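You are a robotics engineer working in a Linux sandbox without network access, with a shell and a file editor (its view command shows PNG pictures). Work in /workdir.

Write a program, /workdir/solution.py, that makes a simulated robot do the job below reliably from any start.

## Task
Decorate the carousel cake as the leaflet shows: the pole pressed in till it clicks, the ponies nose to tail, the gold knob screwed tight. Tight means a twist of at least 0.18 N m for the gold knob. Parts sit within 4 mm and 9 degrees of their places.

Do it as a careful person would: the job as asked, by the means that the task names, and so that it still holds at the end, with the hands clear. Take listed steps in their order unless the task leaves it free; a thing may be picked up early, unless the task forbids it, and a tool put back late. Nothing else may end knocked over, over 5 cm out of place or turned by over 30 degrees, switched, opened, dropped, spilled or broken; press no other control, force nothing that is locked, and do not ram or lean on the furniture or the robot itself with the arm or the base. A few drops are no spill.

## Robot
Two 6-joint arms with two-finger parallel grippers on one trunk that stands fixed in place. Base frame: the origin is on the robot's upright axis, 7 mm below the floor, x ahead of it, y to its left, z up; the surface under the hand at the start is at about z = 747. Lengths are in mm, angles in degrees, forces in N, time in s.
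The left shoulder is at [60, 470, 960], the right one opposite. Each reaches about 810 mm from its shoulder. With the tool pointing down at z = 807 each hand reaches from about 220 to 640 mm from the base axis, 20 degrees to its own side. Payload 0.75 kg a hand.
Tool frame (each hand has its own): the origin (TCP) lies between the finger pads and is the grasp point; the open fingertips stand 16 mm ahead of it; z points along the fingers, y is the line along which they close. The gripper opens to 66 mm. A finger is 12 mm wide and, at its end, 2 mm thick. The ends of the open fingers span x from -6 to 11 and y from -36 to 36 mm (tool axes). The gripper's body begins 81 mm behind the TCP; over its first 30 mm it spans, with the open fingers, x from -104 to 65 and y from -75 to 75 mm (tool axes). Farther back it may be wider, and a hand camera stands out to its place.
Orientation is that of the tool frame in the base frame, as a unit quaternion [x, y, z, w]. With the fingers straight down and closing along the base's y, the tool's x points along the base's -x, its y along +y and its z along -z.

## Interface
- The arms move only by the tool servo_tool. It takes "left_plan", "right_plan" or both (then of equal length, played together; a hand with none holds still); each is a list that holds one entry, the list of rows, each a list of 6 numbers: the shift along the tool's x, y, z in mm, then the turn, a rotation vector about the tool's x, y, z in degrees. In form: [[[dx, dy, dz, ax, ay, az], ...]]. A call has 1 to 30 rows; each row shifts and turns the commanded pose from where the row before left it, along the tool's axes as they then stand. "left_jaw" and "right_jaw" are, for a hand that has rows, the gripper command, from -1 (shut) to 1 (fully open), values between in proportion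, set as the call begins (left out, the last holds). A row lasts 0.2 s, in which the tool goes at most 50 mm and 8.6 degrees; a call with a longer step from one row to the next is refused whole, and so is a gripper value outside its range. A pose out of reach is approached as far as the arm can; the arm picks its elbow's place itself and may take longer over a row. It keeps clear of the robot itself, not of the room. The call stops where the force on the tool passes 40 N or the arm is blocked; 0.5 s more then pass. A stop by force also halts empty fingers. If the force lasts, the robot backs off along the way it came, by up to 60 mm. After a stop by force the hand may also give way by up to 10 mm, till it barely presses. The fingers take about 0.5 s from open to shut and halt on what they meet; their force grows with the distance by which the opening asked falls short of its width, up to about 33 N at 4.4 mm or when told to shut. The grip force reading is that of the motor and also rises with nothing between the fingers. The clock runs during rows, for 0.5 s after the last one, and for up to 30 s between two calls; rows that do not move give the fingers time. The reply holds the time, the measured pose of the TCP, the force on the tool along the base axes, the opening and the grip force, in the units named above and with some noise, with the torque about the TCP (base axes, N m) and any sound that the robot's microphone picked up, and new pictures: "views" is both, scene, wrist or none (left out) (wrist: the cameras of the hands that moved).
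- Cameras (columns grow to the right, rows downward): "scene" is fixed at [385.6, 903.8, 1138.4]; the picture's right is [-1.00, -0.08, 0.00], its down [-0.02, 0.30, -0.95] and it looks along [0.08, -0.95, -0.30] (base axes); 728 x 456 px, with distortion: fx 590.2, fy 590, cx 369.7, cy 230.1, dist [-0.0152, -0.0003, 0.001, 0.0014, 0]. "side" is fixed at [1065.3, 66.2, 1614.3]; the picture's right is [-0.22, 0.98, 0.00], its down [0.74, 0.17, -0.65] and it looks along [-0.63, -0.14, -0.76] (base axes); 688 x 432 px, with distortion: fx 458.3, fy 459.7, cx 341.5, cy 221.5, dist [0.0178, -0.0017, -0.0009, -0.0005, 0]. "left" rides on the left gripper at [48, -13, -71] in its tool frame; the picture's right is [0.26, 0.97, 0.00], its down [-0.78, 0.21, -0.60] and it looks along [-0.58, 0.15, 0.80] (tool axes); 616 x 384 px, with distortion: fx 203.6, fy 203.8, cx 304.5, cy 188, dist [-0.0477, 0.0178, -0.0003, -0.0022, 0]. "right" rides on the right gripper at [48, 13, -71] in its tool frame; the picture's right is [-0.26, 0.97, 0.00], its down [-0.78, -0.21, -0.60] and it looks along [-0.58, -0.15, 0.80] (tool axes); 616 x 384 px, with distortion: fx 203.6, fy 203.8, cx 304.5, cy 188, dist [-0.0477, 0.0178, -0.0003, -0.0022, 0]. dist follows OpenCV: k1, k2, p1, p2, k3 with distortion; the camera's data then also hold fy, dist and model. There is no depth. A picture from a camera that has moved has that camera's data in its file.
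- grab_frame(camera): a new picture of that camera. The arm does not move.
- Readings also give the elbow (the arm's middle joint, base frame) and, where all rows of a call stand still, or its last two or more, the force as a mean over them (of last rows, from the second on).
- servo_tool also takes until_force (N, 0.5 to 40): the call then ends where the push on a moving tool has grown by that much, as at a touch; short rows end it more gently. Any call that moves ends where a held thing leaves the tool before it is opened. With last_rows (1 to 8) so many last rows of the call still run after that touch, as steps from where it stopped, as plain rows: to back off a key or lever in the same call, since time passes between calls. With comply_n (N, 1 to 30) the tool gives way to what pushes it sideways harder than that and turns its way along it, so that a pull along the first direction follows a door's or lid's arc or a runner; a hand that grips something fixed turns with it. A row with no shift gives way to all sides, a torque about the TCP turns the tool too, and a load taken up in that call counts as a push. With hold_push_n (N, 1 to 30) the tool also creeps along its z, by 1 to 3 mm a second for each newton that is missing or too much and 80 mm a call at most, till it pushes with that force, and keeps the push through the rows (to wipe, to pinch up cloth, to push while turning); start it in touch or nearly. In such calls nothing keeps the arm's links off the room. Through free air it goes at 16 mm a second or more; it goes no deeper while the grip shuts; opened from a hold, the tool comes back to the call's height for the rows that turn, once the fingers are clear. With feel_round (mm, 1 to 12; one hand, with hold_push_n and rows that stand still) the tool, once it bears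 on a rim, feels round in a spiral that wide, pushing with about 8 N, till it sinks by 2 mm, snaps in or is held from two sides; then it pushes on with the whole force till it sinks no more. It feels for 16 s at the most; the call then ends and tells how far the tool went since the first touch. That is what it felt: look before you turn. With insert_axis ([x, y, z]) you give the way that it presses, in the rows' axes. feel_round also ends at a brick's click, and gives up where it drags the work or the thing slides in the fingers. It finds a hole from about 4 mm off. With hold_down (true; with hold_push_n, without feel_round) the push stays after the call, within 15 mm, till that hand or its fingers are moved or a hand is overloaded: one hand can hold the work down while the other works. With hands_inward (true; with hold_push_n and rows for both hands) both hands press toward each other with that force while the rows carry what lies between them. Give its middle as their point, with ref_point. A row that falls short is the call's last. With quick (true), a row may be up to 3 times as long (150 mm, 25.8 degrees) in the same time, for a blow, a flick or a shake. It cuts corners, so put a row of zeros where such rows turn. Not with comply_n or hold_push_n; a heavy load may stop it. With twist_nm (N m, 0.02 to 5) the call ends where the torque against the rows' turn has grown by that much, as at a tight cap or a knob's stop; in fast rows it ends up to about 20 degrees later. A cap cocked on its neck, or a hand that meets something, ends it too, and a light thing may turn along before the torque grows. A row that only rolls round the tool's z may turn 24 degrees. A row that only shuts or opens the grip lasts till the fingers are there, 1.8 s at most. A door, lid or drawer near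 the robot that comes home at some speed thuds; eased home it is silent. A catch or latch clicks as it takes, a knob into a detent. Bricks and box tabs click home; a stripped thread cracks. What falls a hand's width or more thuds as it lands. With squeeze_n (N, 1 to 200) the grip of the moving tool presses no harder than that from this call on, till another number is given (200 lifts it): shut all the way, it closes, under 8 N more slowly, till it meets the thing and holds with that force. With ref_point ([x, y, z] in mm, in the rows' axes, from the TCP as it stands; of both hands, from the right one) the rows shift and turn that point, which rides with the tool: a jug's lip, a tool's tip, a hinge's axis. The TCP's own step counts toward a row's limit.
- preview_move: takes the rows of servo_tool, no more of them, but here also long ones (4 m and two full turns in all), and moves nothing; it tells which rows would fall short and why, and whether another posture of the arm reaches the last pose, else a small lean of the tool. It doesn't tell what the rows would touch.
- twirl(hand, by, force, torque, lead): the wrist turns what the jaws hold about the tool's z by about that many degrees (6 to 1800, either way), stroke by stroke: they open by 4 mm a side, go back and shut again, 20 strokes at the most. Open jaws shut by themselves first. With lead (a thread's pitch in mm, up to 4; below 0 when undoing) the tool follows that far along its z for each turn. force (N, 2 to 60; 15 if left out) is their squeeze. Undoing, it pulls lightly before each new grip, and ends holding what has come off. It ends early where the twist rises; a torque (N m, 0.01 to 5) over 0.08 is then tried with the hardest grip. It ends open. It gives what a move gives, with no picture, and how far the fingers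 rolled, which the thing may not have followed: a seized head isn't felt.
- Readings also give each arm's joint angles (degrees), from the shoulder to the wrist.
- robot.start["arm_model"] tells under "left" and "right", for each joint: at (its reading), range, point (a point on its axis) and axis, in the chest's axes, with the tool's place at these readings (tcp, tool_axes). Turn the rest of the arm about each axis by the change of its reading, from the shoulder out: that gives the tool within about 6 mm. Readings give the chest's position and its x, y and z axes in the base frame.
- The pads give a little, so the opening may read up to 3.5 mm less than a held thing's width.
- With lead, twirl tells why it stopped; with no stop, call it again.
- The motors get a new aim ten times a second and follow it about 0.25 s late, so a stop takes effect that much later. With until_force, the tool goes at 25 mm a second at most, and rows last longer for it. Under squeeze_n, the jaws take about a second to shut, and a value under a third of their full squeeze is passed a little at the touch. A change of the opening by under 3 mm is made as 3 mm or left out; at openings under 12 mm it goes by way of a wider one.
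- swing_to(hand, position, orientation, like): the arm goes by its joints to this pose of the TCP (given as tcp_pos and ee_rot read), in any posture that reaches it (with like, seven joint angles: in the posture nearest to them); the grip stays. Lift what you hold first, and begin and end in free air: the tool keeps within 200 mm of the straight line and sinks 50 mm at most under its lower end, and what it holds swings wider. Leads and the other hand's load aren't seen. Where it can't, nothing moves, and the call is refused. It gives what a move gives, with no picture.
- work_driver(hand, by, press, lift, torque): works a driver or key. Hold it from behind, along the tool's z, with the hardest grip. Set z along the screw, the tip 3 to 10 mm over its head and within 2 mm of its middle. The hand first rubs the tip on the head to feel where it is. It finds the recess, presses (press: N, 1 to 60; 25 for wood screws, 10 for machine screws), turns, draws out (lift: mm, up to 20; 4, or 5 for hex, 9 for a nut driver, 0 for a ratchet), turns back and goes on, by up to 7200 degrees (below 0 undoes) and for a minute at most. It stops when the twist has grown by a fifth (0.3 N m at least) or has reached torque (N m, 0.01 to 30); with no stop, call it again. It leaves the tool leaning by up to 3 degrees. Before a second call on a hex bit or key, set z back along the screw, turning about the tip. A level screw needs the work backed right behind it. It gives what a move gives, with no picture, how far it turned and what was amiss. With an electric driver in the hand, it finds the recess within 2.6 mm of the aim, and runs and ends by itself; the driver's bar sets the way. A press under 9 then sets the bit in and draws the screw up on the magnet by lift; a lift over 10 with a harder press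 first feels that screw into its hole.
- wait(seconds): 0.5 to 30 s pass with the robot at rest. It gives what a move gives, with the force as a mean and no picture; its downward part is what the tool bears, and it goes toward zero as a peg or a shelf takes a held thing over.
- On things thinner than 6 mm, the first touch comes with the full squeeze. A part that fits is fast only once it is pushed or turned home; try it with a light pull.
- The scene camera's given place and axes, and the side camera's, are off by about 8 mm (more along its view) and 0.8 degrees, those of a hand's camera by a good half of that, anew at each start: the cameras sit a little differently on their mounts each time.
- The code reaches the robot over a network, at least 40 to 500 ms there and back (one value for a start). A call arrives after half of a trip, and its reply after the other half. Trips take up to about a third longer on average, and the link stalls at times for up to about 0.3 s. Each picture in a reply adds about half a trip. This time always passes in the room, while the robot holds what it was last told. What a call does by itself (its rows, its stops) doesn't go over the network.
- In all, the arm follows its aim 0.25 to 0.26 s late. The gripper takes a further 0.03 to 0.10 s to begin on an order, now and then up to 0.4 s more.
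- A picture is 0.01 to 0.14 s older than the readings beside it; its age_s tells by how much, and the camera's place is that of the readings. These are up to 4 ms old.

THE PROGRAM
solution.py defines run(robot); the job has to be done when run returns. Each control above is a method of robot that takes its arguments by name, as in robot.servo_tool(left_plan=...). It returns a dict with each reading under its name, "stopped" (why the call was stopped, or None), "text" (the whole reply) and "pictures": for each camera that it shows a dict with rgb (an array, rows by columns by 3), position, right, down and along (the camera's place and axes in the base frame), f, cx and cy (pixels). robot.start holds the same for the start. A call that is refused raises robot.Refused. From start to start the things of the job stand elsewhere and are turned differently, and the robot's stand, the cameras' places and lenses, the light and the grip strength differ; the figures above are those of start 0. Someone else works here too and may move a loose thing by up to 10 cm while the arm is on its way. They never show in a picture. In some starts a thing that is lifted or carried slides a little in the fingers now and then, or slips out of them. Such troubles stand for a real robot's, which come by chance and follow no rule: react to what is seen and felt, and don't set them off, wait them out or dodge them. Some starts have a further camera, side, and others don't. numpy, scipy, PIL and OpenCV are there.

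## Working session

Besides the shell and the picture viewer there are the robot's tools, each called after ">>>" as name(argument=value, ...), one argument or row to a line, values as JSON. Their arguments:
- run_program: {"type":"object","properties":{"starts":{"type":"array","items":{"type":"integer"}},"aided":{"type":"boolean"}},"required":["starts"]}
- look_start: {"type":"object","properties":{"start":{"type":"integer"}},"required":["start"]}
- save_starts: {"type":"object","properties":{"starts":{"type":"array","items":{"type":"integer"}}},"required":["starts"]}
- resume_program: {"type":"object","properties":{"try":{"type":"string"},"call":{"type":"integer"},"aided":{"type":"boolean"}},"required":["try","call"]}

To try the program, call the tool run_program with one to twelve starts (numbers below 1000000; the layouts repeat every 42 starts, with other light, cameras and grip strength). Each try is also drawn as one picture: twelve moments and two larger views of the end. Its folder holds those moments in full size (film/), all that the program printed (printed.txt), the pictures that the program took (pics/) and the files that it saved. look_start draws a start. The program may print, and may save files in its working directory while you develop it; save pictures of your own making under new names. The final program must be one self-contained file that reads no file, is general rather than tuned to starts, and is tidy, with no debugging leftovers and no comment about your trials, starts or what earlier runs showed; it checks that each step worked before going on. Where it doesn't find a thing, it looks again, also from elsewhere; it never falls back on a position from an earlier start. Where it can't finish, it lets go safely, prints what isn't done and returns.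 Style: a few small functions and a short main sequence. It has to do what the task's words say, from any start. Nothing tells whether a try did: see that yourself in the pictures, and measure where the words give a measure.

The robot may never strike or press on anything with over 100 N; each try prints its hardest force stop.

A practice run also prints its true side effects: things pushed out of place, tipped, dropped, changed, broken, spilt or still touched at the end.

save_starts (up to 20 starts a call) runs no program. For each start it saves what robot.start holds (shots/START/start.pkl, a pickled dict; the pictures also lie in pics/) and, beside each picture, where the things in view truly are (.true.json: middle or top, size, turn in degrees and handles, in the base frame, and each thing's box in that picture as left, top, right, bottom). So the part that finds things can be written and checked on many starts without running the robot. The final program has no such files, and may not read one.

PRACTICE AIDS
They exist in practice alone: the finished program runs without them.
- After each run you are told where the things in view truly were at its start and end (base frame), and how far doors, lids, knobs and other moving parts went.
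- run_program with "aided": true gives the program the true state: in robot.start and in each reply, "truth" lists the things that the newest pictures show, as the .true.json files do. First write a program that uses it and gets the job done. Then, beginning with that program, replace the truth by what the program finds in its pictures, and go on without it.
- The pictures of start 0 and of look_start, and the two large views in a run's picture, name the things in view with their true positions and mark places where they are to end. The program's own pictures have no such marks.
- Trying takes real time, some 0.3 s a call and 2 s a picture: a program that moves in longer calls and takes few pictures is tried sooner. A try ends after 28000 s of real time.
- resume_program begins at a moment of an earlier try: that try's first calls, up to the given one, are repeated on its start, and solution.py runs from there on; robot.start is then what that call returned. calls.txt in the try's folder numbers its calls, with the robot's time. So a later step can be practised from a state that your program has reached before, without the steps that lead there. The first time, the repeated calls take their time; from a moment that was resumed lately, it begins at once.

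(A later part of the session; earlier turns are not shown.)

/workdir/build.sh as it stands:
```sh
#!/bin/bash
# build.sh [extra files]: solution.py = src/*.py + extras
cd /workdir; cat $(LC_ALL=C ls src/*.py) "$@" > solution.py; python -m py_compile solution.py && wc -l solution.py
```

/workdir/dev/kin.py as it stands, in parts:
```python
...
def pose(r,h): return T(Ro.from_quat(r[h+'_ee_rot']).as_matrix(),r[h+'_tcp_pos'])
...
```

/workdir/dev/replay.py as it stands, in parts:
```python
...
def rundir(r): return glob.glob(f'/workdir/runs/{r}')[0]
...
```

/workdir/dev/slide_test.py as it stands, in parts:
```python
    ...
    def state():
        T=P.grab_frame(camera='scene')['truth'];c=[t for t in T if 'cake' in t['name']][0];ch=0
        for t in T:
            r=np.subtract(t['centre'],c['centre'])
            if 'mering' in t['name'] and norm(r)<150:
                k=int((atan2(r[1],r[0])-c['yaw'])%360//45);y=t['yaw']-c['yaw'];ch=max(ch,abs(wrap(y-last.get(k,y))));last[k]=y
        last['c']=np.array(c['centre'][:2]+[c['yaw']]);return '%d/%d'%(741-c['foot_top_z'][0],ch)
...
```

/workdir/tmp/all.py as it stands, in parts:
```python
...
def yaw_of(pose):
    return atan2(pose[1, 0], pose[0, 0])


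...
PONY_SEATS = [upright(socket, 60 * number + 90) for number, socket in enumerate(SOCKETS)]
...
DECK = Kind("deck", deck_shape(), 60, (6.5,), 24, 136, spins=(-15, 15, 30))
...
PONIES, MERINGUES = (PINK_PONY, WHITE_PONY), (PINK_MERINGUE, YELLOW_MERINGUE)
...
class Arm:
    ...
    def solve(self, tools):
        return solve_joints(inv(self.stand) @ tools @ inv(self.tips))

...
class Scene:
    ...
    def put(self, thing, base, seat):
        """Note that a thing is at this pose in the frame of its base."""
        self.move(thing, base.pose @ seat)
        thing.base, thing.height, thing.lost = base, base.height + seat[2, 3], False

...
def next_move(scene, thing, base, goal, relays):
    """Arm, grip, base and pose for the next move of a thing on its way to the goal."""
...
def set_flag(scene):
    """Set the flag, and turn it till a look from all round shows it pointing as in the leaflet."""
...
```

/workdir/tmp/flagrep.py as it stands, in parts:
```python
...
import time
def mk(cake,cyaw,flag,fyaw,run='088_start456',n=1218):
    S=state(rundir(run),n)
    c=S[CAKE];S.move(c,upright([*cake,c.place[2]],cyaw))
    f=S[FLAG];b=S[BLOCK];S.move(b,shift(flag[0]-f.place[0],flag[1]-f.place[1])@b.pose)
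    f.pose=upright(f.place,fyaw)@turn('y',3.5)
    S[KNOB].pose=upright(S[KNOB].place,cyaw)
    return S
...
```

```bash
cd /workdir && ./build.sh && grep -i -n -E "pickle|truth|open\(|spun" solution.py; awk 'length>121' solution.py; python -c "import solution" && python -m pyflakes solution.py 2>/dev/null; cp solution.py final_100.py; rm -rf tmp/src_100; cp -r src tmp/src_100; diff final_099.py solution.py; ls -d runs/*start{548,551,557,560,569,571,577,581,582,586} 2>/dev/null
```

```text
1848 solution.py
1090:    """See by the ponies on it whether the deck has spun on by whole sockets."""
1168c1168
< def place_costs(scene, arm, thing, pose, rise, spun=False):
---
> def place_costs(scene, arm, thing, pose, rise):
1171c1171
<     Grips that do not suit the thing are left out, unless it is to be spun till they do.
---
>     Grips that do not suit the thing are left out, save on the flag, which may be turned till they do.
1179c1179
<     costs[costs + own_costs(thing.kind, arm) * (not spun) > HOPELESS] = np.inf
---
>     costs[costs + own_costs(thing.kind, arm) * (thing.kind is not FLAG) > HOPELESS] = np.inf
1251,1252c1251,1252
< def best_moves(scene, thing, stations, goal):
<     """The least cost of moving a thing from the first station (base, pose) to the goal, and the first move."""
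---
> def route_costs(scene, thing, stations, goal):
>     """A function of the thing's yaw at the first station: the cost of the whole way to the goal, by its first move."""
1264,1265c1264,1269
<     yaw = round(yaw_of(inv(stations[0][1]) @ thing.pose) / TURN_STEP)
<     total = move_costs(costs, entries, own, 0, yaw) + remaining[..., None]
---
>     return lambda yaw: move_costs(costs, entries, own, 0, yaw) + remaining[..., None]
> 
> 
> def best_moves(scene, thing, stations, goal):
>     """The least cost of moving a thing from the first station (base, pose) to the goal, and the first move."""
>     total = route_costs(scene, thing, stations, goal)(round(yaw_of(inv(stations[0][1]) @ thing.pose) / TURN_STEP))
1267,1268c1271,1272
<     base, pose = stations[station]
<     return total.min(), (scene.arms[arm], grips_on(kind).reshape(-1, 4, 4)[grip], base, pose @ turn("z", AZIMUTHS[yaw]))
---
>     (base, pose), grips = stations[station], grips_on(thing.kind).reshape(-1, 4, 4)
>     return total.min(), (scene.arms[arm], grips[grip], base, pose @ turn("z", AZIMUTHS[yaw]))
1786,1787c1790,1791
< def swing_pennant(scene):
<     """If no hand can well take the flag along its pennant, swing that round by shutting the fingers on it."""
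---
> def best_swing(scene, goal):
>     """The angle by which to swing the pennant, so that a hand can well take the flag along it to the goal."""
1789,1794c1793,1805
<     costs = by_yaw([[place_costs(scene, arm, flag, flag.pose, 25, spun=True)] for arm in scene.arms])[:, 0]
<     costs += np.array([own_costs(FLAG, arm).ravel() for arm in scene.arms])[:, None]
<     costs += np.where(abs(swings) > 60, np.inf, 3 * (swings != 0) + abs(swings) / 60)[:, None]
<     number, yaw, grip = np.unravel_index(costs.argmin(), costs.shape)
<     if yaw:
<         arm, swing = scene.arms[number], turn("z", swings[yaw])
---
>     route = route_costs(scene, flag, [(flag.base, flag.pose), (scene[KNOB], goal)], 1)
>     efforts = np.where(abs(swings) > 60, np.inf, 3 * (swings != 0) + abs(swings) / 60)
>     return swings[np.argmin([effort + route(yaw).min() for yaw, effort in enumerate(efforts)])]
> 
> 
> def swing_pennant(scene, angle):
>     """Swing the pennant round by shutting the fingers on it."""
>     flag, swing = scene[FLAG], turn("z", angle)
>     if angle:
>         costs = np.array([own_costs(FLAG, arm) + place_costs(scene, arm, flag, flag.pose @ swing, 25)
>                           for arm in scene.arms])
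>         number, *index = np.unravel_index(costs.argmin(), costs.shape)
>         arm = scene.arms[number]
1796c1807
<             reach_for(scene, arm, flag, swing @ grips_on(FLAG).reshape(-1, 4, 4)[grip], 50)
---
>             reach_for(scene, arm, flag, swing @ grips_on(FLAG)[tuple(index)], 50)
1809c1820
<             swing_pennant(scene)
---
>             swing_pennant(scene, best_swing(scene, upright(knob.place, yaw_of(scene[CAKE].pose)) @ seat))
```

```bash
cd /workdir && cat > tmp/mock.py <<'EOF'
from tmp.flagrep import *
import dev.lib as L
S=mk((490,-28),-5,(745,333),-104)
L.reach_for=lambda s,a,f,g,sp:print('reach',a.name,(f.pose@g)[:3].round(2),a.solve(f.pose@g))
L.grasp=L.release=lambda a,f:None
L.check=lambda *a:None;S.look=lambda a:None
def br(s,t,b,seat,*a): m=next_move(s,t,b,b.pose@seat,());print('move',m[0].name,m[2].kind.name,yaw_of(m[3]));s.put(t,b,seat)
L.bring=br;L.look_round=lambda s:None
set_flag(S)
S=state(rundir('088_start456'),700);p=[t for t in S.things if t.kind in PONIES and not t.done][0]
print(next_move(S,p,S[DECK],S[DECK].pose@PONY_SEATS[2],[PONY_SEATS[3]])[0].name)
EOF
python tmp/mock.py
```

```text
reach left [[ -0.46   0.69   0.55 739.32]
 [  0.5    0.72  -0.48 334.66]
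 [ -0.73   0.05  -0.68 803.3 ]] [ -3.62  61.42  50.88 -47.62  37.43  72.73]
move left knob -95.0
right
```

>>> run_program(
  starts=[548,551,557,560,569,571,577,581,582,586],
)

```text
start 548: the program ran to its end; ended at 2071 s after 1178 calls; force stops 1, the hardest at 40 N; side effects: none; picture: runs/100_start548/film.png
truly, at the start (base frame, mm): carousel ring cake middle [473.0, -195.0, 791.0], turned -96.0 degrees; carousel deck middle [583.0, 57.0, 755.0], turned -83.0 degrees; carousel barrel middle [594.0, -609.0, 782.0], turned -31.0 degrees; white sugar pony middle [520.0, -404.0, 791.0], turned -92.0 degrees; pink sugar pony middle [461.0, -480.0, 791.0], turned -92.0 degrees; white sugar pony middle [514.0, -560.0, 791.0], turned -92.0 degrees; pink sugar pony middle [517.0, -482.0, 791.0], turned -92.0 degrees; white sugar pony middle [459.0, -558.0, 791.0], turned -92.0 degrees; pink sugar pony middle [464.0, -402.0, 791.0], turned -92.0 degrees; striped canopy middle [380.0, 114.0, 764.0], turned -81.0 degrees; blue flag middle [579.0, 192.0, 778.0], turned -113.0 degrees; pink meringue middle [294.0, -380.0, 761.0], turned -116.0 degrees; yellow meringue middle [288.0, -90.0, 761.0], turned 157.0 degrees; pink meringue middle [436.0, -684.0, 761.0], turned -103.0 degrees; yellow meringue middle [346.0, -402.0, 761.0], turned 100.0 degrees; pink meringue middle [490.0, -687.0, 761.0], turned 95.0 degrees
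truly, at the end (base frame, mm): carousel ring cake middle [457.0, -165.0, 791.0], turned -97.0 degrees; carousel deck middle [457.0, -166.0, 857.0], turned -156.0 degrees; carousel barrel middle [457.0, -166.0, 900.0], turned -18.0 degrees; white sugar pony middle [457.0, -217.0, 892.0], turned -7.0 degrees; pink sugar pony middle [461.0, -117.0, 892.0], turned 178.0 degrees; white sugar pony middle [409.0, -137.0, 892.0], turned -122.0 degrees; pink sugar pony middle [412.0, -191.0, 892.0], turned -66.0 degrees; white sugar pony middle [510.0, -141.0, 892.0], turned 115.0 degrees; pink sugar pony middle [506.0, -194.0, 892.0], turned 53.0 degrees; striped canopy middle [457.0, -165.0, 954.0], turned -141.0 degrees; blue flag middle [457.0, -180.0, 1012.0], turned -98.0 degrees; pink meringue middle [339.0, -198.0, 773.0], turned 102.0 degrees; yellow meringue middle [398.0, -272.0, 773.0], turned 61.0 degrees; pink meringue middle [491.0, -283.0, 773.0], turned 115.0 degrees; yellow meringue middle [564.0, -224.0, 773.0], turned -12.0 degrees; pink meringue middle [424.0, -47.0, 773.0], turned 6.0 degrees
Looking again: the pink meringue is not where it should be.
Looking again: the left arm stopped in row 2 (left hand): the force on the tool passed its limit at 40 N (the readings are from after the stop); the commanded pose is now the measured one.
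The cake is decorated.

start 551: the program ran to its end; ended at 1962 s after 1028 calls; force stops 0; side effects: none; picture: runs/100_start551/film.png
truly, at the start (base frame, mm): carousel ring cake middle [474.0, -122.0, 794.0], turned -96.0 degrees; carousel deck middle [523.0, 171.0, 758.0], turned -93.0 degrees; carousel barrel middle [290.0, -318.0, 785.0], turned -167.0 degrees; white sugar pony middle [531.0, -323.0, 794.0], turned -93.0 degrees; pink sugar pony middle [471.0, -398.0, 794.0], turned -93.0 degrees; white sugar pony middle [523.0, -479.0, 794.0], turned -93.0 degrees; pink sugar pony middle [527.0, -401.0, 794.0], turned -93.0 degrees; white sugar pony middle [467.0, -476.0, 794.0], turned -93.0 degrees; pink sugar pony middle [475.0, -320.0, 794.0], turned -93.0 degrees; striped canopy middle [332.0, 145.0, 768.0], turned -93.0 degrees; blue flag middle [500.0, 310.0, 781.0], turned -70.0 degrees; pink meringue middle [249.0, -437.0, 764.0], turned -131.0 degrees; yellow meringue middle [279.0, -15.0, 764.0], turned -163.0 degrees; pink meringue middle [689.0, -334.0, 764.0], turned -149.0 degrees; yellow meringue middle [369.0, -372.0, 764.0], turned -27.0 degrees; pink meringue middle [624.0, -529.0, 764.0], turned 88.0 degrees
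truly, at the end (base frame, mm): carousel ring cake middle [446.0, -99.0, 794.0], turned -97.0 degrees; carousel deck middle [446.0, -99.0, 860.0], turned -86.0 degrees; carousel barrel middle [446.0, -99.0, 904.0], turned -50.0 degrees; white sugar pony middle [456.0, -155.0, 895.0], turned 4.0 degrees; pink sugar pony middle [442.0, -50.0, 895.0], turned -174.0 degrees; white sugar pony middle [393.0, -79.0, 895.0], turned -115.0 degrees; pink sugar pony middle [407.0, -132.0, 895.0], turned -55.0 degrees; white sugar pony middle [486.0, -70.0, 895.0], turned 128.0 degrees; pink sugar pony middle [499.0, -119.0, 895.0], turned 67.0 degrees; striped canopy middle [446.0, -99.0, 957.0], turned 146.0 degrees; blue flag middle [444.0, -113.0, 1015.0], turned -97.0 degrees; pink meringue middle [328.0, -131.0, 776.0], turned -2.0 degrees; yellow meringue middle [385.0, -205.0, 776.0], turned 173.0 degrees; pink meringue middle [477.0, -217.0, 776.0], turned -60.0 degrees; yellow meringue middle [553.0, -160.0, 776.0], turned -142.0 degrees; pink meringue middle [415.0, 20.0, 776.0], turned -38.0 degrees
The cake is decorated.

start 557: the program ran to its end; ended at 1962 s after 1124 calls; force stops 0; side effects: none; picture: runs/100_start557/film.png
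truly, at the start (base frame, mm): carousel ring cake middle [420.0, 7.0, 776.0], turned -88.0 degrees; carousel deck middle [573.0, 258.0, 740.0], turned 79.0 degrees; carousel barrel middle [621.0, -236.0, 767.0], turned -107.0 degrees; white sugar pony middle [547.0, -214.0, 776.0], turned -88.0 degrees; pink sugar pony middle [493.0, -294.0, 776.0], turned -88.0 degrees; white sugar pony middle [551.0, -370.0, 776.0], turned -88.0 degrees; pink sugar pony middle [549.0, -292.0, 776.0], turned -88.0 degrees; white sugar pony middle [495.0, -372.0, 776.0], turned -88.0 degrees; pink sugar pony middle [491.0, -216.0, 776.0], turned -88.0 degrees; striped canopy middle [362.0, 283.0, 749.0], turned -94.0 degrees; blue flag middle [399.0, 405.0, 763.0], turned -103.0 degrees; pink meringue middle [306.0, -227.0, 746.0], turned 178.0 degrees; yellow meringue middle [360.0, -269.0, 746.0], turned -114.0 degrees; pink meringue middle [439.0, -290.0, 746.0], turned -171.0 degrees; yellow meringue middle [612.0, -344.0, 746.0], turned 104.0 degrees; pink meringue middle [322.0, -324.0, 746.0], turned 81.0 degrees
truly, at the end (base frame, mm): carousel ring cake middle [381.0, 7.0, 776.0], turned -89.0 degrees; carousel deck middle [380.0, 7.0, 842.0], turned -70.0 degrees; carousel barrel middle [380.0, 7.0, 885.0], turned -68.0 degrees; white sugar pony middle [404.0, -45.0, 877.0], turned 18.0 degrees; pink sugar pony middle [356.0, 58.0, 877.0], turned -160.0 degrees; white sugar pony middle [332.0, 15.0, 877.0], turned -97.0 degrees; pink sugar pony middle [351.0, -36.0, 877.0], turned -42.0 degrees; white sugar pony middle [410.0, 49.0, 877.0], turned 141.0 degrees; pink sugar pony middle [437.0, 2.0, 877.0], turned 79.0 degrees; striped canopy middle [381.0, 7.0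, 939.0], turned -28.0 degrees; blue flag middle [381.0, -7.0, 996.0], turned -87.0 degrees; pink meringue middle [268.0, -42.0, 758.0], turned 39.0 degrees; yellow meringue middle [336.0, -107.0, 758.0], turned 28.0 degrees; pink meringue middle [430.0, -105.0, 758.0], turned -23.0 degrees; yellow meringue middle [267.0, 51.0, 758.0], turned 74.0 degrees; pink meringue middle [493.0, 57.0, 758.0], turned -63.0 degrees
The cake is decorated.

start 560: the program ran to its end; ended at 2644 s after 1439 calls; force stops 0; side effects: none; picture: runs/100_start560/film.png
truly, at the start (base frame, mm): carousel ring cake middle [520.0, 45.0, 793.0], turned -95.0 degrees; carousel deck middle [591.0, 300.0, 756.0], turned -82.0 degrees; carousel barrel middle [480.0, -411.0, 784.0], turned -46.0 degrees; white sugar pony middle [558.0, -161.0, 793.0], turned -96.0 degrees; pink sugar pony middle [494.0, -232.0, 793.0], turned -96.0 degrees; white sugar pony middle [541.0, -316.0, 793.0], turned -96.0 degrees; pink sugar pony middle [550.0, -238.0, 793.0], turned -96.0 degrees; white sugar pony middle [485.0, -310.0, 793.0], turned -96.0 degrees; pink sugar pony middle [503.0, -155.0, 793.0], turned -96.0 degrees; striped canopy middle [399.0, 343.0, 766.0], turned -87.0 degrees; blue flag middle [598.0, 430.0, 779.0], turned -116.0 degrees; pink meringue middle [340.0, -243.0, 762.0], turned -69.0 degrees; yellow meringue middle [623.0, -155.0, 762.0], turned 73.0 degrees; pink meringue middle [429.0, -130.0, 762.0], turned 0.0 degrees; yellow meringue middle [399.0, -219.0, 762.0], turned -42.0 degrees; pink meringue middle [350.0, -358.0, 762.0], turned -28.0 degrees
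truly, at the end (base frame, mm): carousel ring cake middle [480.0, 51.0, 793.0], turned -94.0 degrees; carousel deck middle [479.0, 50.0, 858.0], turned -80.0 degrees; carousel barrel middle [479.0, 50.0, 902.0], turned -115.0 degrees; white sugar pony middle [493.0, 0.0, 893.0], turned 11.0 degrees; pink sugar pony middle [473.0, 106.0, 894.0], turned -169.0 degrees; white sugar pony middle [425.0, 65.0, 893.0], turned -108.0 degrees; pink sugar pony middle [529.0, 37.0, 893.0], turned 69.0 degrees; white sugar pony middle [520.0, 90.0, 893.0], turned 127.0 degrees; pink sugar pony middle [443.0, 13.0, 893.0], turned -50.0 degrees; striped canopy middle [480.0, 50.0, 956.0], turned 149.0 degrees; pink meringue middle [519.0, -66.0, 774.0], turned -108.0 degrees; yellow meringue middle [370.0, 105.0, 774.0], turned 10.0 degrees; pink meringue middle [596.0, 91.0, 774.0], turned -70.0 degrees; yellow meringue middle [590.0, -4.0, 774.0], turned -162.0 degrees; pink meringue middle [440.0, 167.0, 774.0], turned -151.0 degrees; yellow meringue middle [533.0, 161.0, 774.0], turned -16.0 degrees
Looking again: the cake is not where it should be.
Looking again: the right arm is held back.
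The cake is decorated.

start 569: the program ran to its end; ended at 2126 s after 1174 calls; force stops 0; side effects: none; picture: runs/100_start569/film.png
truly, at the start (base frame, mm): carousel ring cake middle [498.0, -91.0, 792.0], turned -90.0 degrees; carousel deck middle [575.0, 177.0, 755.0], turned -178.0 degrees; carousel barrel middle [313.0, -233.0, 783.0], turned 57.0 degrees; white sugar pony middle [601.0, -296.0, 792.0], turned -87.0 degrees; pink sugar pony middle [548.0, -377.0, 792.0], turned -87.0 degrees; white sugar pony middle [607.0, -452.0, 792.0], turned -87.0 degrees; pink sugar pony middle [604.0, -374.0, 792.0], turned -87.0 degrees; white sugar pony middle [552.0, -455.0, 792.0], turned -87.0 degrees; pink sugar pony middle [545.0, -299.0, 792.0], turned -87.0 degrees; striped canopy middle [371.0, 283.0, 765.0], turned -167.0 degrees; blue flag middle [612.0, 288.0, 778.0], turned -86.0 degrees; pink meringue middle [675.0, -281.0, 761.0], turned 125.0 degrees; yellow meringue middle [389.0, -420.0, 761.0], turned 12.0 degrees; pink meringue middle [722.0, -409.0, 761.0], turned 142.0 degrees; yellow meringue middle [558.0, -593.0, 761.0], turned 101.0 degrees; pink meringue middle [378.0, -346.0, 761.0], turned 104.0 degrees
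truly, at the end (base frame, mm): carousel ring cake middle [483.0, -61.0, 792.0], turned -91.0 degrees; carousel deck middle [483.0, -61.0, 857.0], turned 99.0 degrees; carousel barrel middle [483.0, -61.0, 901.0], turned 156.0 degrees; white sugar pony middle [496.0, -112.0, 893.0], turned 11.0 degrees; pink sugar pony middle [476.0, -12.0, 893.0], turned -172.0 degrees; white sugar pony middle [433.0, -48.0, 893.0], turned -109.0 degrees; pink sugar pony middle [442.0, -101.0, 893.0], turned -52.0 degrees; white sugar pony middle [528.0, -24.0, 893.0], turned 130.0 degrees; pink sugar pony middle [537.0, -77.0, 893.0], turned 68.0 degrees; striped canopy middle [483.0, -61.0, 955.0], turned 52.0 degrees; blue flag middle [483.0, -76.0, 1012.0], turned -90.0 degrees; pink meringue middle [528.0, -175.0, 773.0], turned -127.0 degrees; yellow meringue middle [596.0, -110.0, 773.0], turned -103.0 degrees; pink meringue middle [437.0, 53.0, 773.0], turned -20.0 degrees; yellow meringue middle [370.0, -14.0, 773.0], turned 39.0 degrees; pink meringue middle [597.0, -15.0, 773.0], turned 142.0 degrees
The cake is decorated.

start 571: the program ran to its end; ended at 2310 s after 1214 calls; force stops 0; side effects: none; picture: runs/100_start571/film.png
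truly, at the start (base frame, mm): carousel ring cake middle [447.0, -29.0, 790.0], turned -98.0 degrees; carousel deck middle [532.0, 261.0, 754.0], turned -94.0 degrees; carousel barrel middle [365.0, -371.0, 781.0], turned 144.0 degrees; white sugar pony middle [501.0, -235.0, 790.0], turned -93.0 degrees; pink sugar pony middle [441.0, -309.0, 790.0], turned -93.0 degrees; white sugar pony middle [492.0, -391.0, 790.0], turned -93.0 degrees; pink sugar pony middle [497.0, -313.0, 790.0], turned -93.0 degrees; white sugar pony middle [436.0, -387.0, 790.0], turned -93.0 degrees; pink sugar pony middle [446.0, -232.0, 790.0], turned -93.0 degrees; striped canopy middle [332.0, 303.0, 763.0], turned -97.0 degrees; blue flag middle [607.0, 376.0, 777.0], turned -101.0 degrees; pink meringue middle [364.0, -293.0, 760.0], turned -63.0 degrees; yellow meringue middle [288.0, -425.0, 760.0], turned 116.0 degrees; pink meringue middle [575.0, -243.0, 760.0], turned 137.0 degrees; yellow meringue middle [256.0, -244.0, 760.0], turned -134.0 degrees; pink meringue middle [382.0, -461.0, 760.0], turned -143.0 degrees
truly, at the end (base frame, mm): carousel ring cake middle [422.0, 3.0, 790.0], turned -100.0 degrees; carousel deck middle [422.0, 4.0, 856.0], turned 145.0 degrees; carousel barrel middle [422.0, 4.0, 899.0], turned -99.0 degrees; white sugar pony middle [422.0, -53.0, 891.0], turned -6.0 degrees; pink sugar pony middle [422.0, 55.0, 891.0], turned 178.0 degrees; white sugar pony middle [373.0, 32.0, 891.0], turned -123.0 degrees; pink sugar pony middle [377.0, -22.0, 891.0], turned -65.0 degrees; white sugar pony middle [467.0, 30.0, 891.0], turned 111.0 degrees; pink sugar pony middle [471.0, -25.0, 891.0], turned 53.0 degrees; striped canopy middle [422.0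, 3.0, 953.0], turned -49.0 degrees; blue flag middle [420.0, -11.0, 1010.0], turned -99.0 degrees; pink meringue middle [542.0, 31.0, 772.0], turned -151.0 degrees; yellow meringue middle [487.0, 108.0, 772.0], turned -157.0 degrees; pink meringue middle [449.0, -116.0, 772.0], turned 163.0 degrees; yellow meringue middle [356.0, -100.0, 772.0], turned 112.0 degrees; pink meringue middle [394.0, 123.0, 772.0], turned 40.0 degrees
Looking again: the pink meringue is not where it should be.
The cake is decorated.

start 577: the program ran to its end; ended at 2060 s after 1316 calls; force stops 0; side effects: none; picture: runs/100_start577/film.png
truly, at the start (base frame, mm): carousel ring cake middle [494.0, 7.0, 784.0], turned -88.0 degrees; carousel deck middle [525.0, 271.0, 747.0], turned -77.0 degrees; carousel barrel middle [626.0, -433.0, 775.0], turned 123.0 degrees; white sugar pony middle [660.0, -202.0, 784.0], turned -89.0 degrees; pink sugar pony middle [605.0, -280.0, 784.0], turned -89.0 degrees; white sugar pony middle [662.0, -358.0, 784.0], turned -89.0 degrees; pink sugar pony middle [661.0, -280.0, 784.0], turned -89.0 degrees; white sugar pony middle [606.0, -358.0, 784.0], turned -89.0 degrees; pink sugar pony middle [604.0, -202.0, 784.0], turned -89.0 degrees; striped canopy middle [333.0, 248.0, 757.0], turned -90.0 degrees; blue flag middle [520.0, 411.0, 770.0], turned -117.0 degrees; pink meringue middle [320.0, -138.0, 753.0], turned -20.0 degrees; yellow meringue middle [515.0, -211.0, 753.0], turned 44.0 degrees; pink meringue middle [393.0, -216.0, 753.0], turned -139.0 degrees; yellow meringue middle [399.0, -333.0, 753.0], turned -145.0 degrees; pink meringue middle [467.0, -224.0, 753.0], turned -142.0 degrees
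truly, at the end (base frame, mm): carousel ring cake middle [450.0, 13.0, 784.0], turned -91.0 degrees; carousel deck middle [450.0, 13.0, 849.0], turned 173.0 degrees; carousel barrel middle [450.0, 13.0, 893.0], turned 59.0 degrees; white sugar pony middle [422.0, -32.0, 884.0], turned -39.0 degrees; pink sugar pony middle [484.0, 52.0, 885.0], turned 146.0 degrees; white sugar pony middle [430.0, 58.0, 884.0], turned -154.0 degrees; pink sugar pony middle [398.0, 15.0, 884.0], turned -100.0 degrees; white sugar pony middle [502.0, 12.0, 884.0], turned 88.0 degrees; pink sugar pony middle [476.0, -37.0, 884.0], turned 20.0 degrees; striped canopy middle [450.0, 13.0, 947.0], turned 54.0 degrees; blue flag middle [450.0, -2.0, 1004.0], turned -88.0 degrees; pink meringue middle [335.0, -32.0, 765.0], turned -164.0 degrees; yellow meringue middle [401.0, -99.0, 765.0], turned 14.0 degrees; pink meringue middle [564.0, 59.0, 765.0], turned 94.0 degrees; yellow meringue middle [562.0, -36.0, 765.0], turned 33.0 degrees; pink meringue middle [494.0, -101.0, 765.0], turned -129.0 degrees
The knob may not be tight.
The cake is decorated.

start 581: the program ran to its end; ended at 2092 s after 1284 calls; force stops 0; side effects: none; picture: runs/100_start581/film.png
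truly, at the start (base frame, mm): carousel ring cake middle [519.0, -57.0, 781.0], turned -87.0 degrees; carousel deck middle [597.0, 216.0, 745.0], turned 91.0 degrees; carousel barrel middle [693.0, -301.0, 772.0], turned 173.0 degrees; white sugar pony middle [599.0, -254.0, 781.0], turned -87.0 degrees; pink sugar pony middle [547.0, -335.0, 781.0], turned -87.0 degrees; white sugar pony middle [606.0, -410.0, 781.0], turned -87.0 degrees; pink sugar pony middle [602.0, -332.0, 781.0], turned -87.0 degrees; white sugar pony middle [551.0, -413.0, 781.0], turned -87.0 degrees; pink sugar pony middle [543.0, -257.0, 781.0], turned -87.0 degrees; striped canopy middle [411.0, 228.0, 754.0], turned -88.0 degrees; blue flag middle [606.0, 327.0, 768.0], turned -91.0 degrees; pink meringue middle [380.0, -377.0, 751.0], turned -3.0 degrees; yellow meringue middle [327.0, -141.0, 751.0], turned -52.0 degrees; pink meringue middle [460.0, -248.0, 751.0], turned -108.0 degrees; yellow meringue middle [317.0, -269.0, 751.0], turned 127.0 degrees; pink meringue middle [441.0, -503.0, 751.0], turned 44.0 degrees
truly, at the end (base frame, mm): carousel ring cake middle [478.0, -43.0, 781.0], turned -89.0 degrees; carousel deck middle [478.0, -42.0, 847.0], turned 46.0 degrees; carousel barrel middle [478.0, -42.0, 890.0], turned -161.0 degrees; white sugar pony middle [498.0, -95.0, 882.0], turned 17.0 degrees; pink sugar pony middle [462.0, 14.0, 882.0], turned -163.0 degrees; white sugar pony middle [424.0, -25.0, 882.0], turned -104.0 degrees; pink sugar pony middle [443.0, -86.0, 882.0], turned -46.0 degrees; white sugar pony middle [519.0, 0.0, 882.0], turned 134.0 degrees; pink sugar pony middle [534.0, -51.0, 882.0], turned 73.0 degrees; striped canopy middle [479.0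, -42.0, 944.0], turned -27.0 degrees; blue flag middle [478.0, -58.0, 1001.0], turned -92.0 degrees; pink meringue middle [591.0, 6.0, 763.0], turned 57.0 degrees; yellow meringue middle [432.0, -157.0, 763.0], turned -150.0 degrees; pink meringue middle [365.0, -91.0, 763.0], turned 128.0 degrees; yellow meringue middle [593.0, -89.0, 763.0], turned 172.0 degrees; pink meringue middle [430.0, 70.0, 763.0], turned -78.0 degrees
Looking again: the pink meringue is not where it should be.
The cake is decorated.

start 582: the program ran to its end; ended at 2353 s after 1285 calls; force stops 0; side effects: none; picture: runs/100_start582/film.png
truly, at the start (base frame, mm): carousel ring cake middle [517.0, -47.0, 779.0], turned -95.0 degrees; carousel deck middle [614.0, 201.0, 743.0], turned -85.0 degrees; carousel barrel middle [403.0, -558.0, 770.0], turned -155.0 degrees; white sugar pony middle [585.0, -290.0, 779.0], turned -93.0 degrees; pink sugar pony middle [526.0, -365.0, 779.0], turned -93.0 degrees; white sugar pony middle [578.0, -446.0, 779.0], turned -93.0 degrees; pink sugar pony middle [582.0, -368.0, 779.0], turned -93.0 degrees; white sugar pony middle [522.0, -443.0, 779.0], turned -93.0 degrees; pink sugar pony middle [529.0, -287.0, 779.0], turned -93.0 degrees; striped canopy middle [404.0, 233.0, 753.0], turned -94.0 degrees; blue flag middle [744.0, 320.0, 766.0], turned -100.0 degrees; pink meringue middle [453.0, -383.0, 749.0], turned -99.0 degrees; yellow meringue middle [389.0, -232.0, 749.0], turned -72.0 degrees; pink meringue middle [294.0, -375.0, 749.0], turned -135.0 degrees; yellow meringue middle [324.0, -216.0, 749.0], turned 89.0 degrees; pink meringue middle [473.0, -238.0, 749.0], turned 110.0 degrees
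truly, at the end (base frame, mm): carousel ring cake middle [487.0, -20.0, 779.0], turned -96.0 degrees; carousel deck middle [486.0, -21.0, 845.0], turned -85.0 degrees; carousel barrel middle [486.0, -21.0, 889.0], turned 136.0 degrees; white sugar pony middle [496.0, -72.0, 880.0], turned 6.0 degrees; pink sugar pony middle [481.0, 28.0, 880.0], turned -173.0 degrees; white sugar pony middle [437.0, -4.0, 880.0], turned -114.0 degrees; pink sugar pony middle [443.0, -57.0, 880.0], turned -52.0 degrees; white sugar pony middle [534.0, 14.0, 880.0], turned 126.0 degrees; pink sugar pony middle [540.0, -40.0, 880.0], turned 67.0 degrees; striped canopy middle [487.0, -20.0, 942.0], turned 93.0 degrees; pink meringue middle [522.0, -138.0, 761.0], turned 112.0 degrees; yellow meringue middle [545.0, 88.0, 761.0], turned 139.0 degrees; pink meringue middle [604.0, 16.0, 761.0], turned 78.0 degrees; yellow meringue middle [595.0, -79.0, 761.0], turned 46.0 degrees; pink meringue middle [369.0, -55.0, 761.0], turned 56.0 degrees; yellow meringue middle [428.0, -128.0, 761.0], turned -149.0 degrees
The cake is decorated.

start 586: the program ran to its end; ended at 1988 s after 1212 calls; force stops 0; side effects: none; picture: runs/100_start586/film.png
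truly, at the start (base frame, mm): carousel ring cake middle [492.0, -72.0, 787.0], turned -94.0 degrees; carousel deck middle [594.0, 196.0, 750.0], turned -80.0 degrees; carousel barrel middle [648.0, -422.0, 778.0], turned 178.0 degrees; white sugar pony middle [559.0, -291.0, 787.0], turned -95.0 degrees; pink sugar pony middle [496.0, -364.0, 787.0], turned -95.0 degrees; white sugar pony middle [544.0, -447.0, 787.0], turned -95.0 degrees; pink sugar pony middle [551.0, -369.0, 787.0], turned -95.0 degrees; white sugar pony middle [489.0, -442.0, 787.0], turned -95.0 degrees; pink sugar pony middle [503.0, -286.0, 787.0], turned -95.0 degrees; striped canopy middle [389.0, 182.0, 760.0], turned -92.0 degrees; blue flag middle [529.0, 335.0, 774.0], turned -104.0 degrees; pink meringue middle [379.0, -251.0, 756.0], turned -98.0 degrees; yellow meringue middle [330.0, -314.0, 756.0], turned -139.0 degrees; pink meringue middle [713.0, -361.0, 756.0], turned 95.0 degrees; yellow meringue middle [300.0, -261.0, 756.0], turned 123.0 degrees; pink meringue middle [291.0, -104.0, 756.0], turned -2.0 degrees
truly, at the end (base frame, mm): carousel ring cake middle [462.0, -49.0, 787.0], turned -98.0 degrees; carousel deck middle [463.0, -49.0, 853.0], turned -145.0 degrees; carousel barrel middle [462.0, -49.0, 896.0], turned -166.0 degrees; white sugar pony middle [472.0, -105.0, 888.0], turned 3.0 degrees; pink sugar pony middle [453.0, 7.0, 888.0], turned -176.0 degrees; white sugar pony middle [414.0, -32.0, 888.0], turned -111.0 degrees; pink sugar pony middle [419.0, -86.0, 888.0], turned -53.0 degrees; white sugar pony middle [506.0, -13.0, 888.0], turned 125.0 degrees; pink sugar pony middle [516.0, -69.0, 888.0], turned 65.0 degrees; striped canopy middle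 [462.0, -50.0, 950.0], turned 143.0 degrees; blue flag middle [461.0, -64.0, 1007.0], turned -95.0 degrees; pink meringue middle [582.0, -19.0, 768.0], turned -32.0 degrees; yellow meringue middle [568.0, -112.0, 768.0], turned 83.0 degrees; pink meringue middle [433.0, 70.0, 768.0], turned -123.0 degrees; yellow meringue middle [399.0, -155.0, 768.0], turned -112.0 degrees; pink meringue middle [343.0, -80.0, 768.0], turned -152.0 degrees
Looking again: the knob is not where it should be.
The cake is decorated.
```

```bash
cd /workdir && cat tmp/ends.py; python tmp/ends.py 100_start560:480,51,793 100_start582:487,-20,779 100_start577:450,13,784 100_start548:457,-165,791; cp tmp/a.png tmp/e1.png; python tmp/ends.py 100_start551:446,-99,794 100_start557:381,7,776 100_start569:483,-61,792; cp tmp/a.png tmp/e2.png; python tmp/ends.py 100_start571:422,3,790 100_start581:478,-43,781 100_start586:462,-49,787; cp tmp/a.png tmp/e3.png; grep -v -E "s (servo_tool|grab_frame)$" runs/100_start548/calls.txt | head; head -3 runs/100_start548/calls.txt; cat runs/100_start548/pics/$(ls runs/100_start548/pics | grep json | tail -1)
```

```text
import sys,glob,cv2,numpy as np,re,json
rows=[]
for a in sys.argv[1:]:
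    d,xyz=a.split(':'); c=np.array(eval(xyz),float)
    f=sorted(glob.glob(f'runs/{d}/pics/*.png'),key=lambda p:int(re.findall(r'(\d+)_',p.split('/')[-1])[0]))[-20:]
    ims=[]
    for i in (1,3,11,13):
        j=json.load(open(f[i][:-3]+'json')); im=cv2.imread(f[i])
        j=j.get('camera',j) if isinstance(j.get('camera'),dict) else j
        p=c+[0,0,70]-np.array(j['position']); u=j['cx']+j['f']*(p@j['right'])/(p@j['along']); v=j['cy']+j['f']*(p@j['down'])/(p@j['along'])
        im=cv2.resize(cv2.getRectSubPix(im,(220,240),(float(u),float(v))),None,fx=2,fy=2,interpolation=cv2.INTER_CUBIC)
        cv2.putText(im,d,(5,20),0,0.6,(0,255,255),2); ims.append(im)
    rows.append(np.hstack(ims))
cv2.imwrite('tmp/a.png',np.vstack(rows))
1 1.5 s servo_tool
2 5.6 s servo_tool
3 9.9 s servo_tool
{"position": [492.9, -170.8, 1109.8], "right": [0.1384, -0.9889, -0.0535], "down": [-0.8391, -0.1458, 0.5242], "along": [-0.5262, -0.0276, -0.8499], "f": 203.6, "cx": 304.5, "cy": 188.0, "fy": 203.8, "dist": [-0.0477, 0.0178, -0.0003, -0.0022, 0], "model": "radial", "age_s": 0.023}
```

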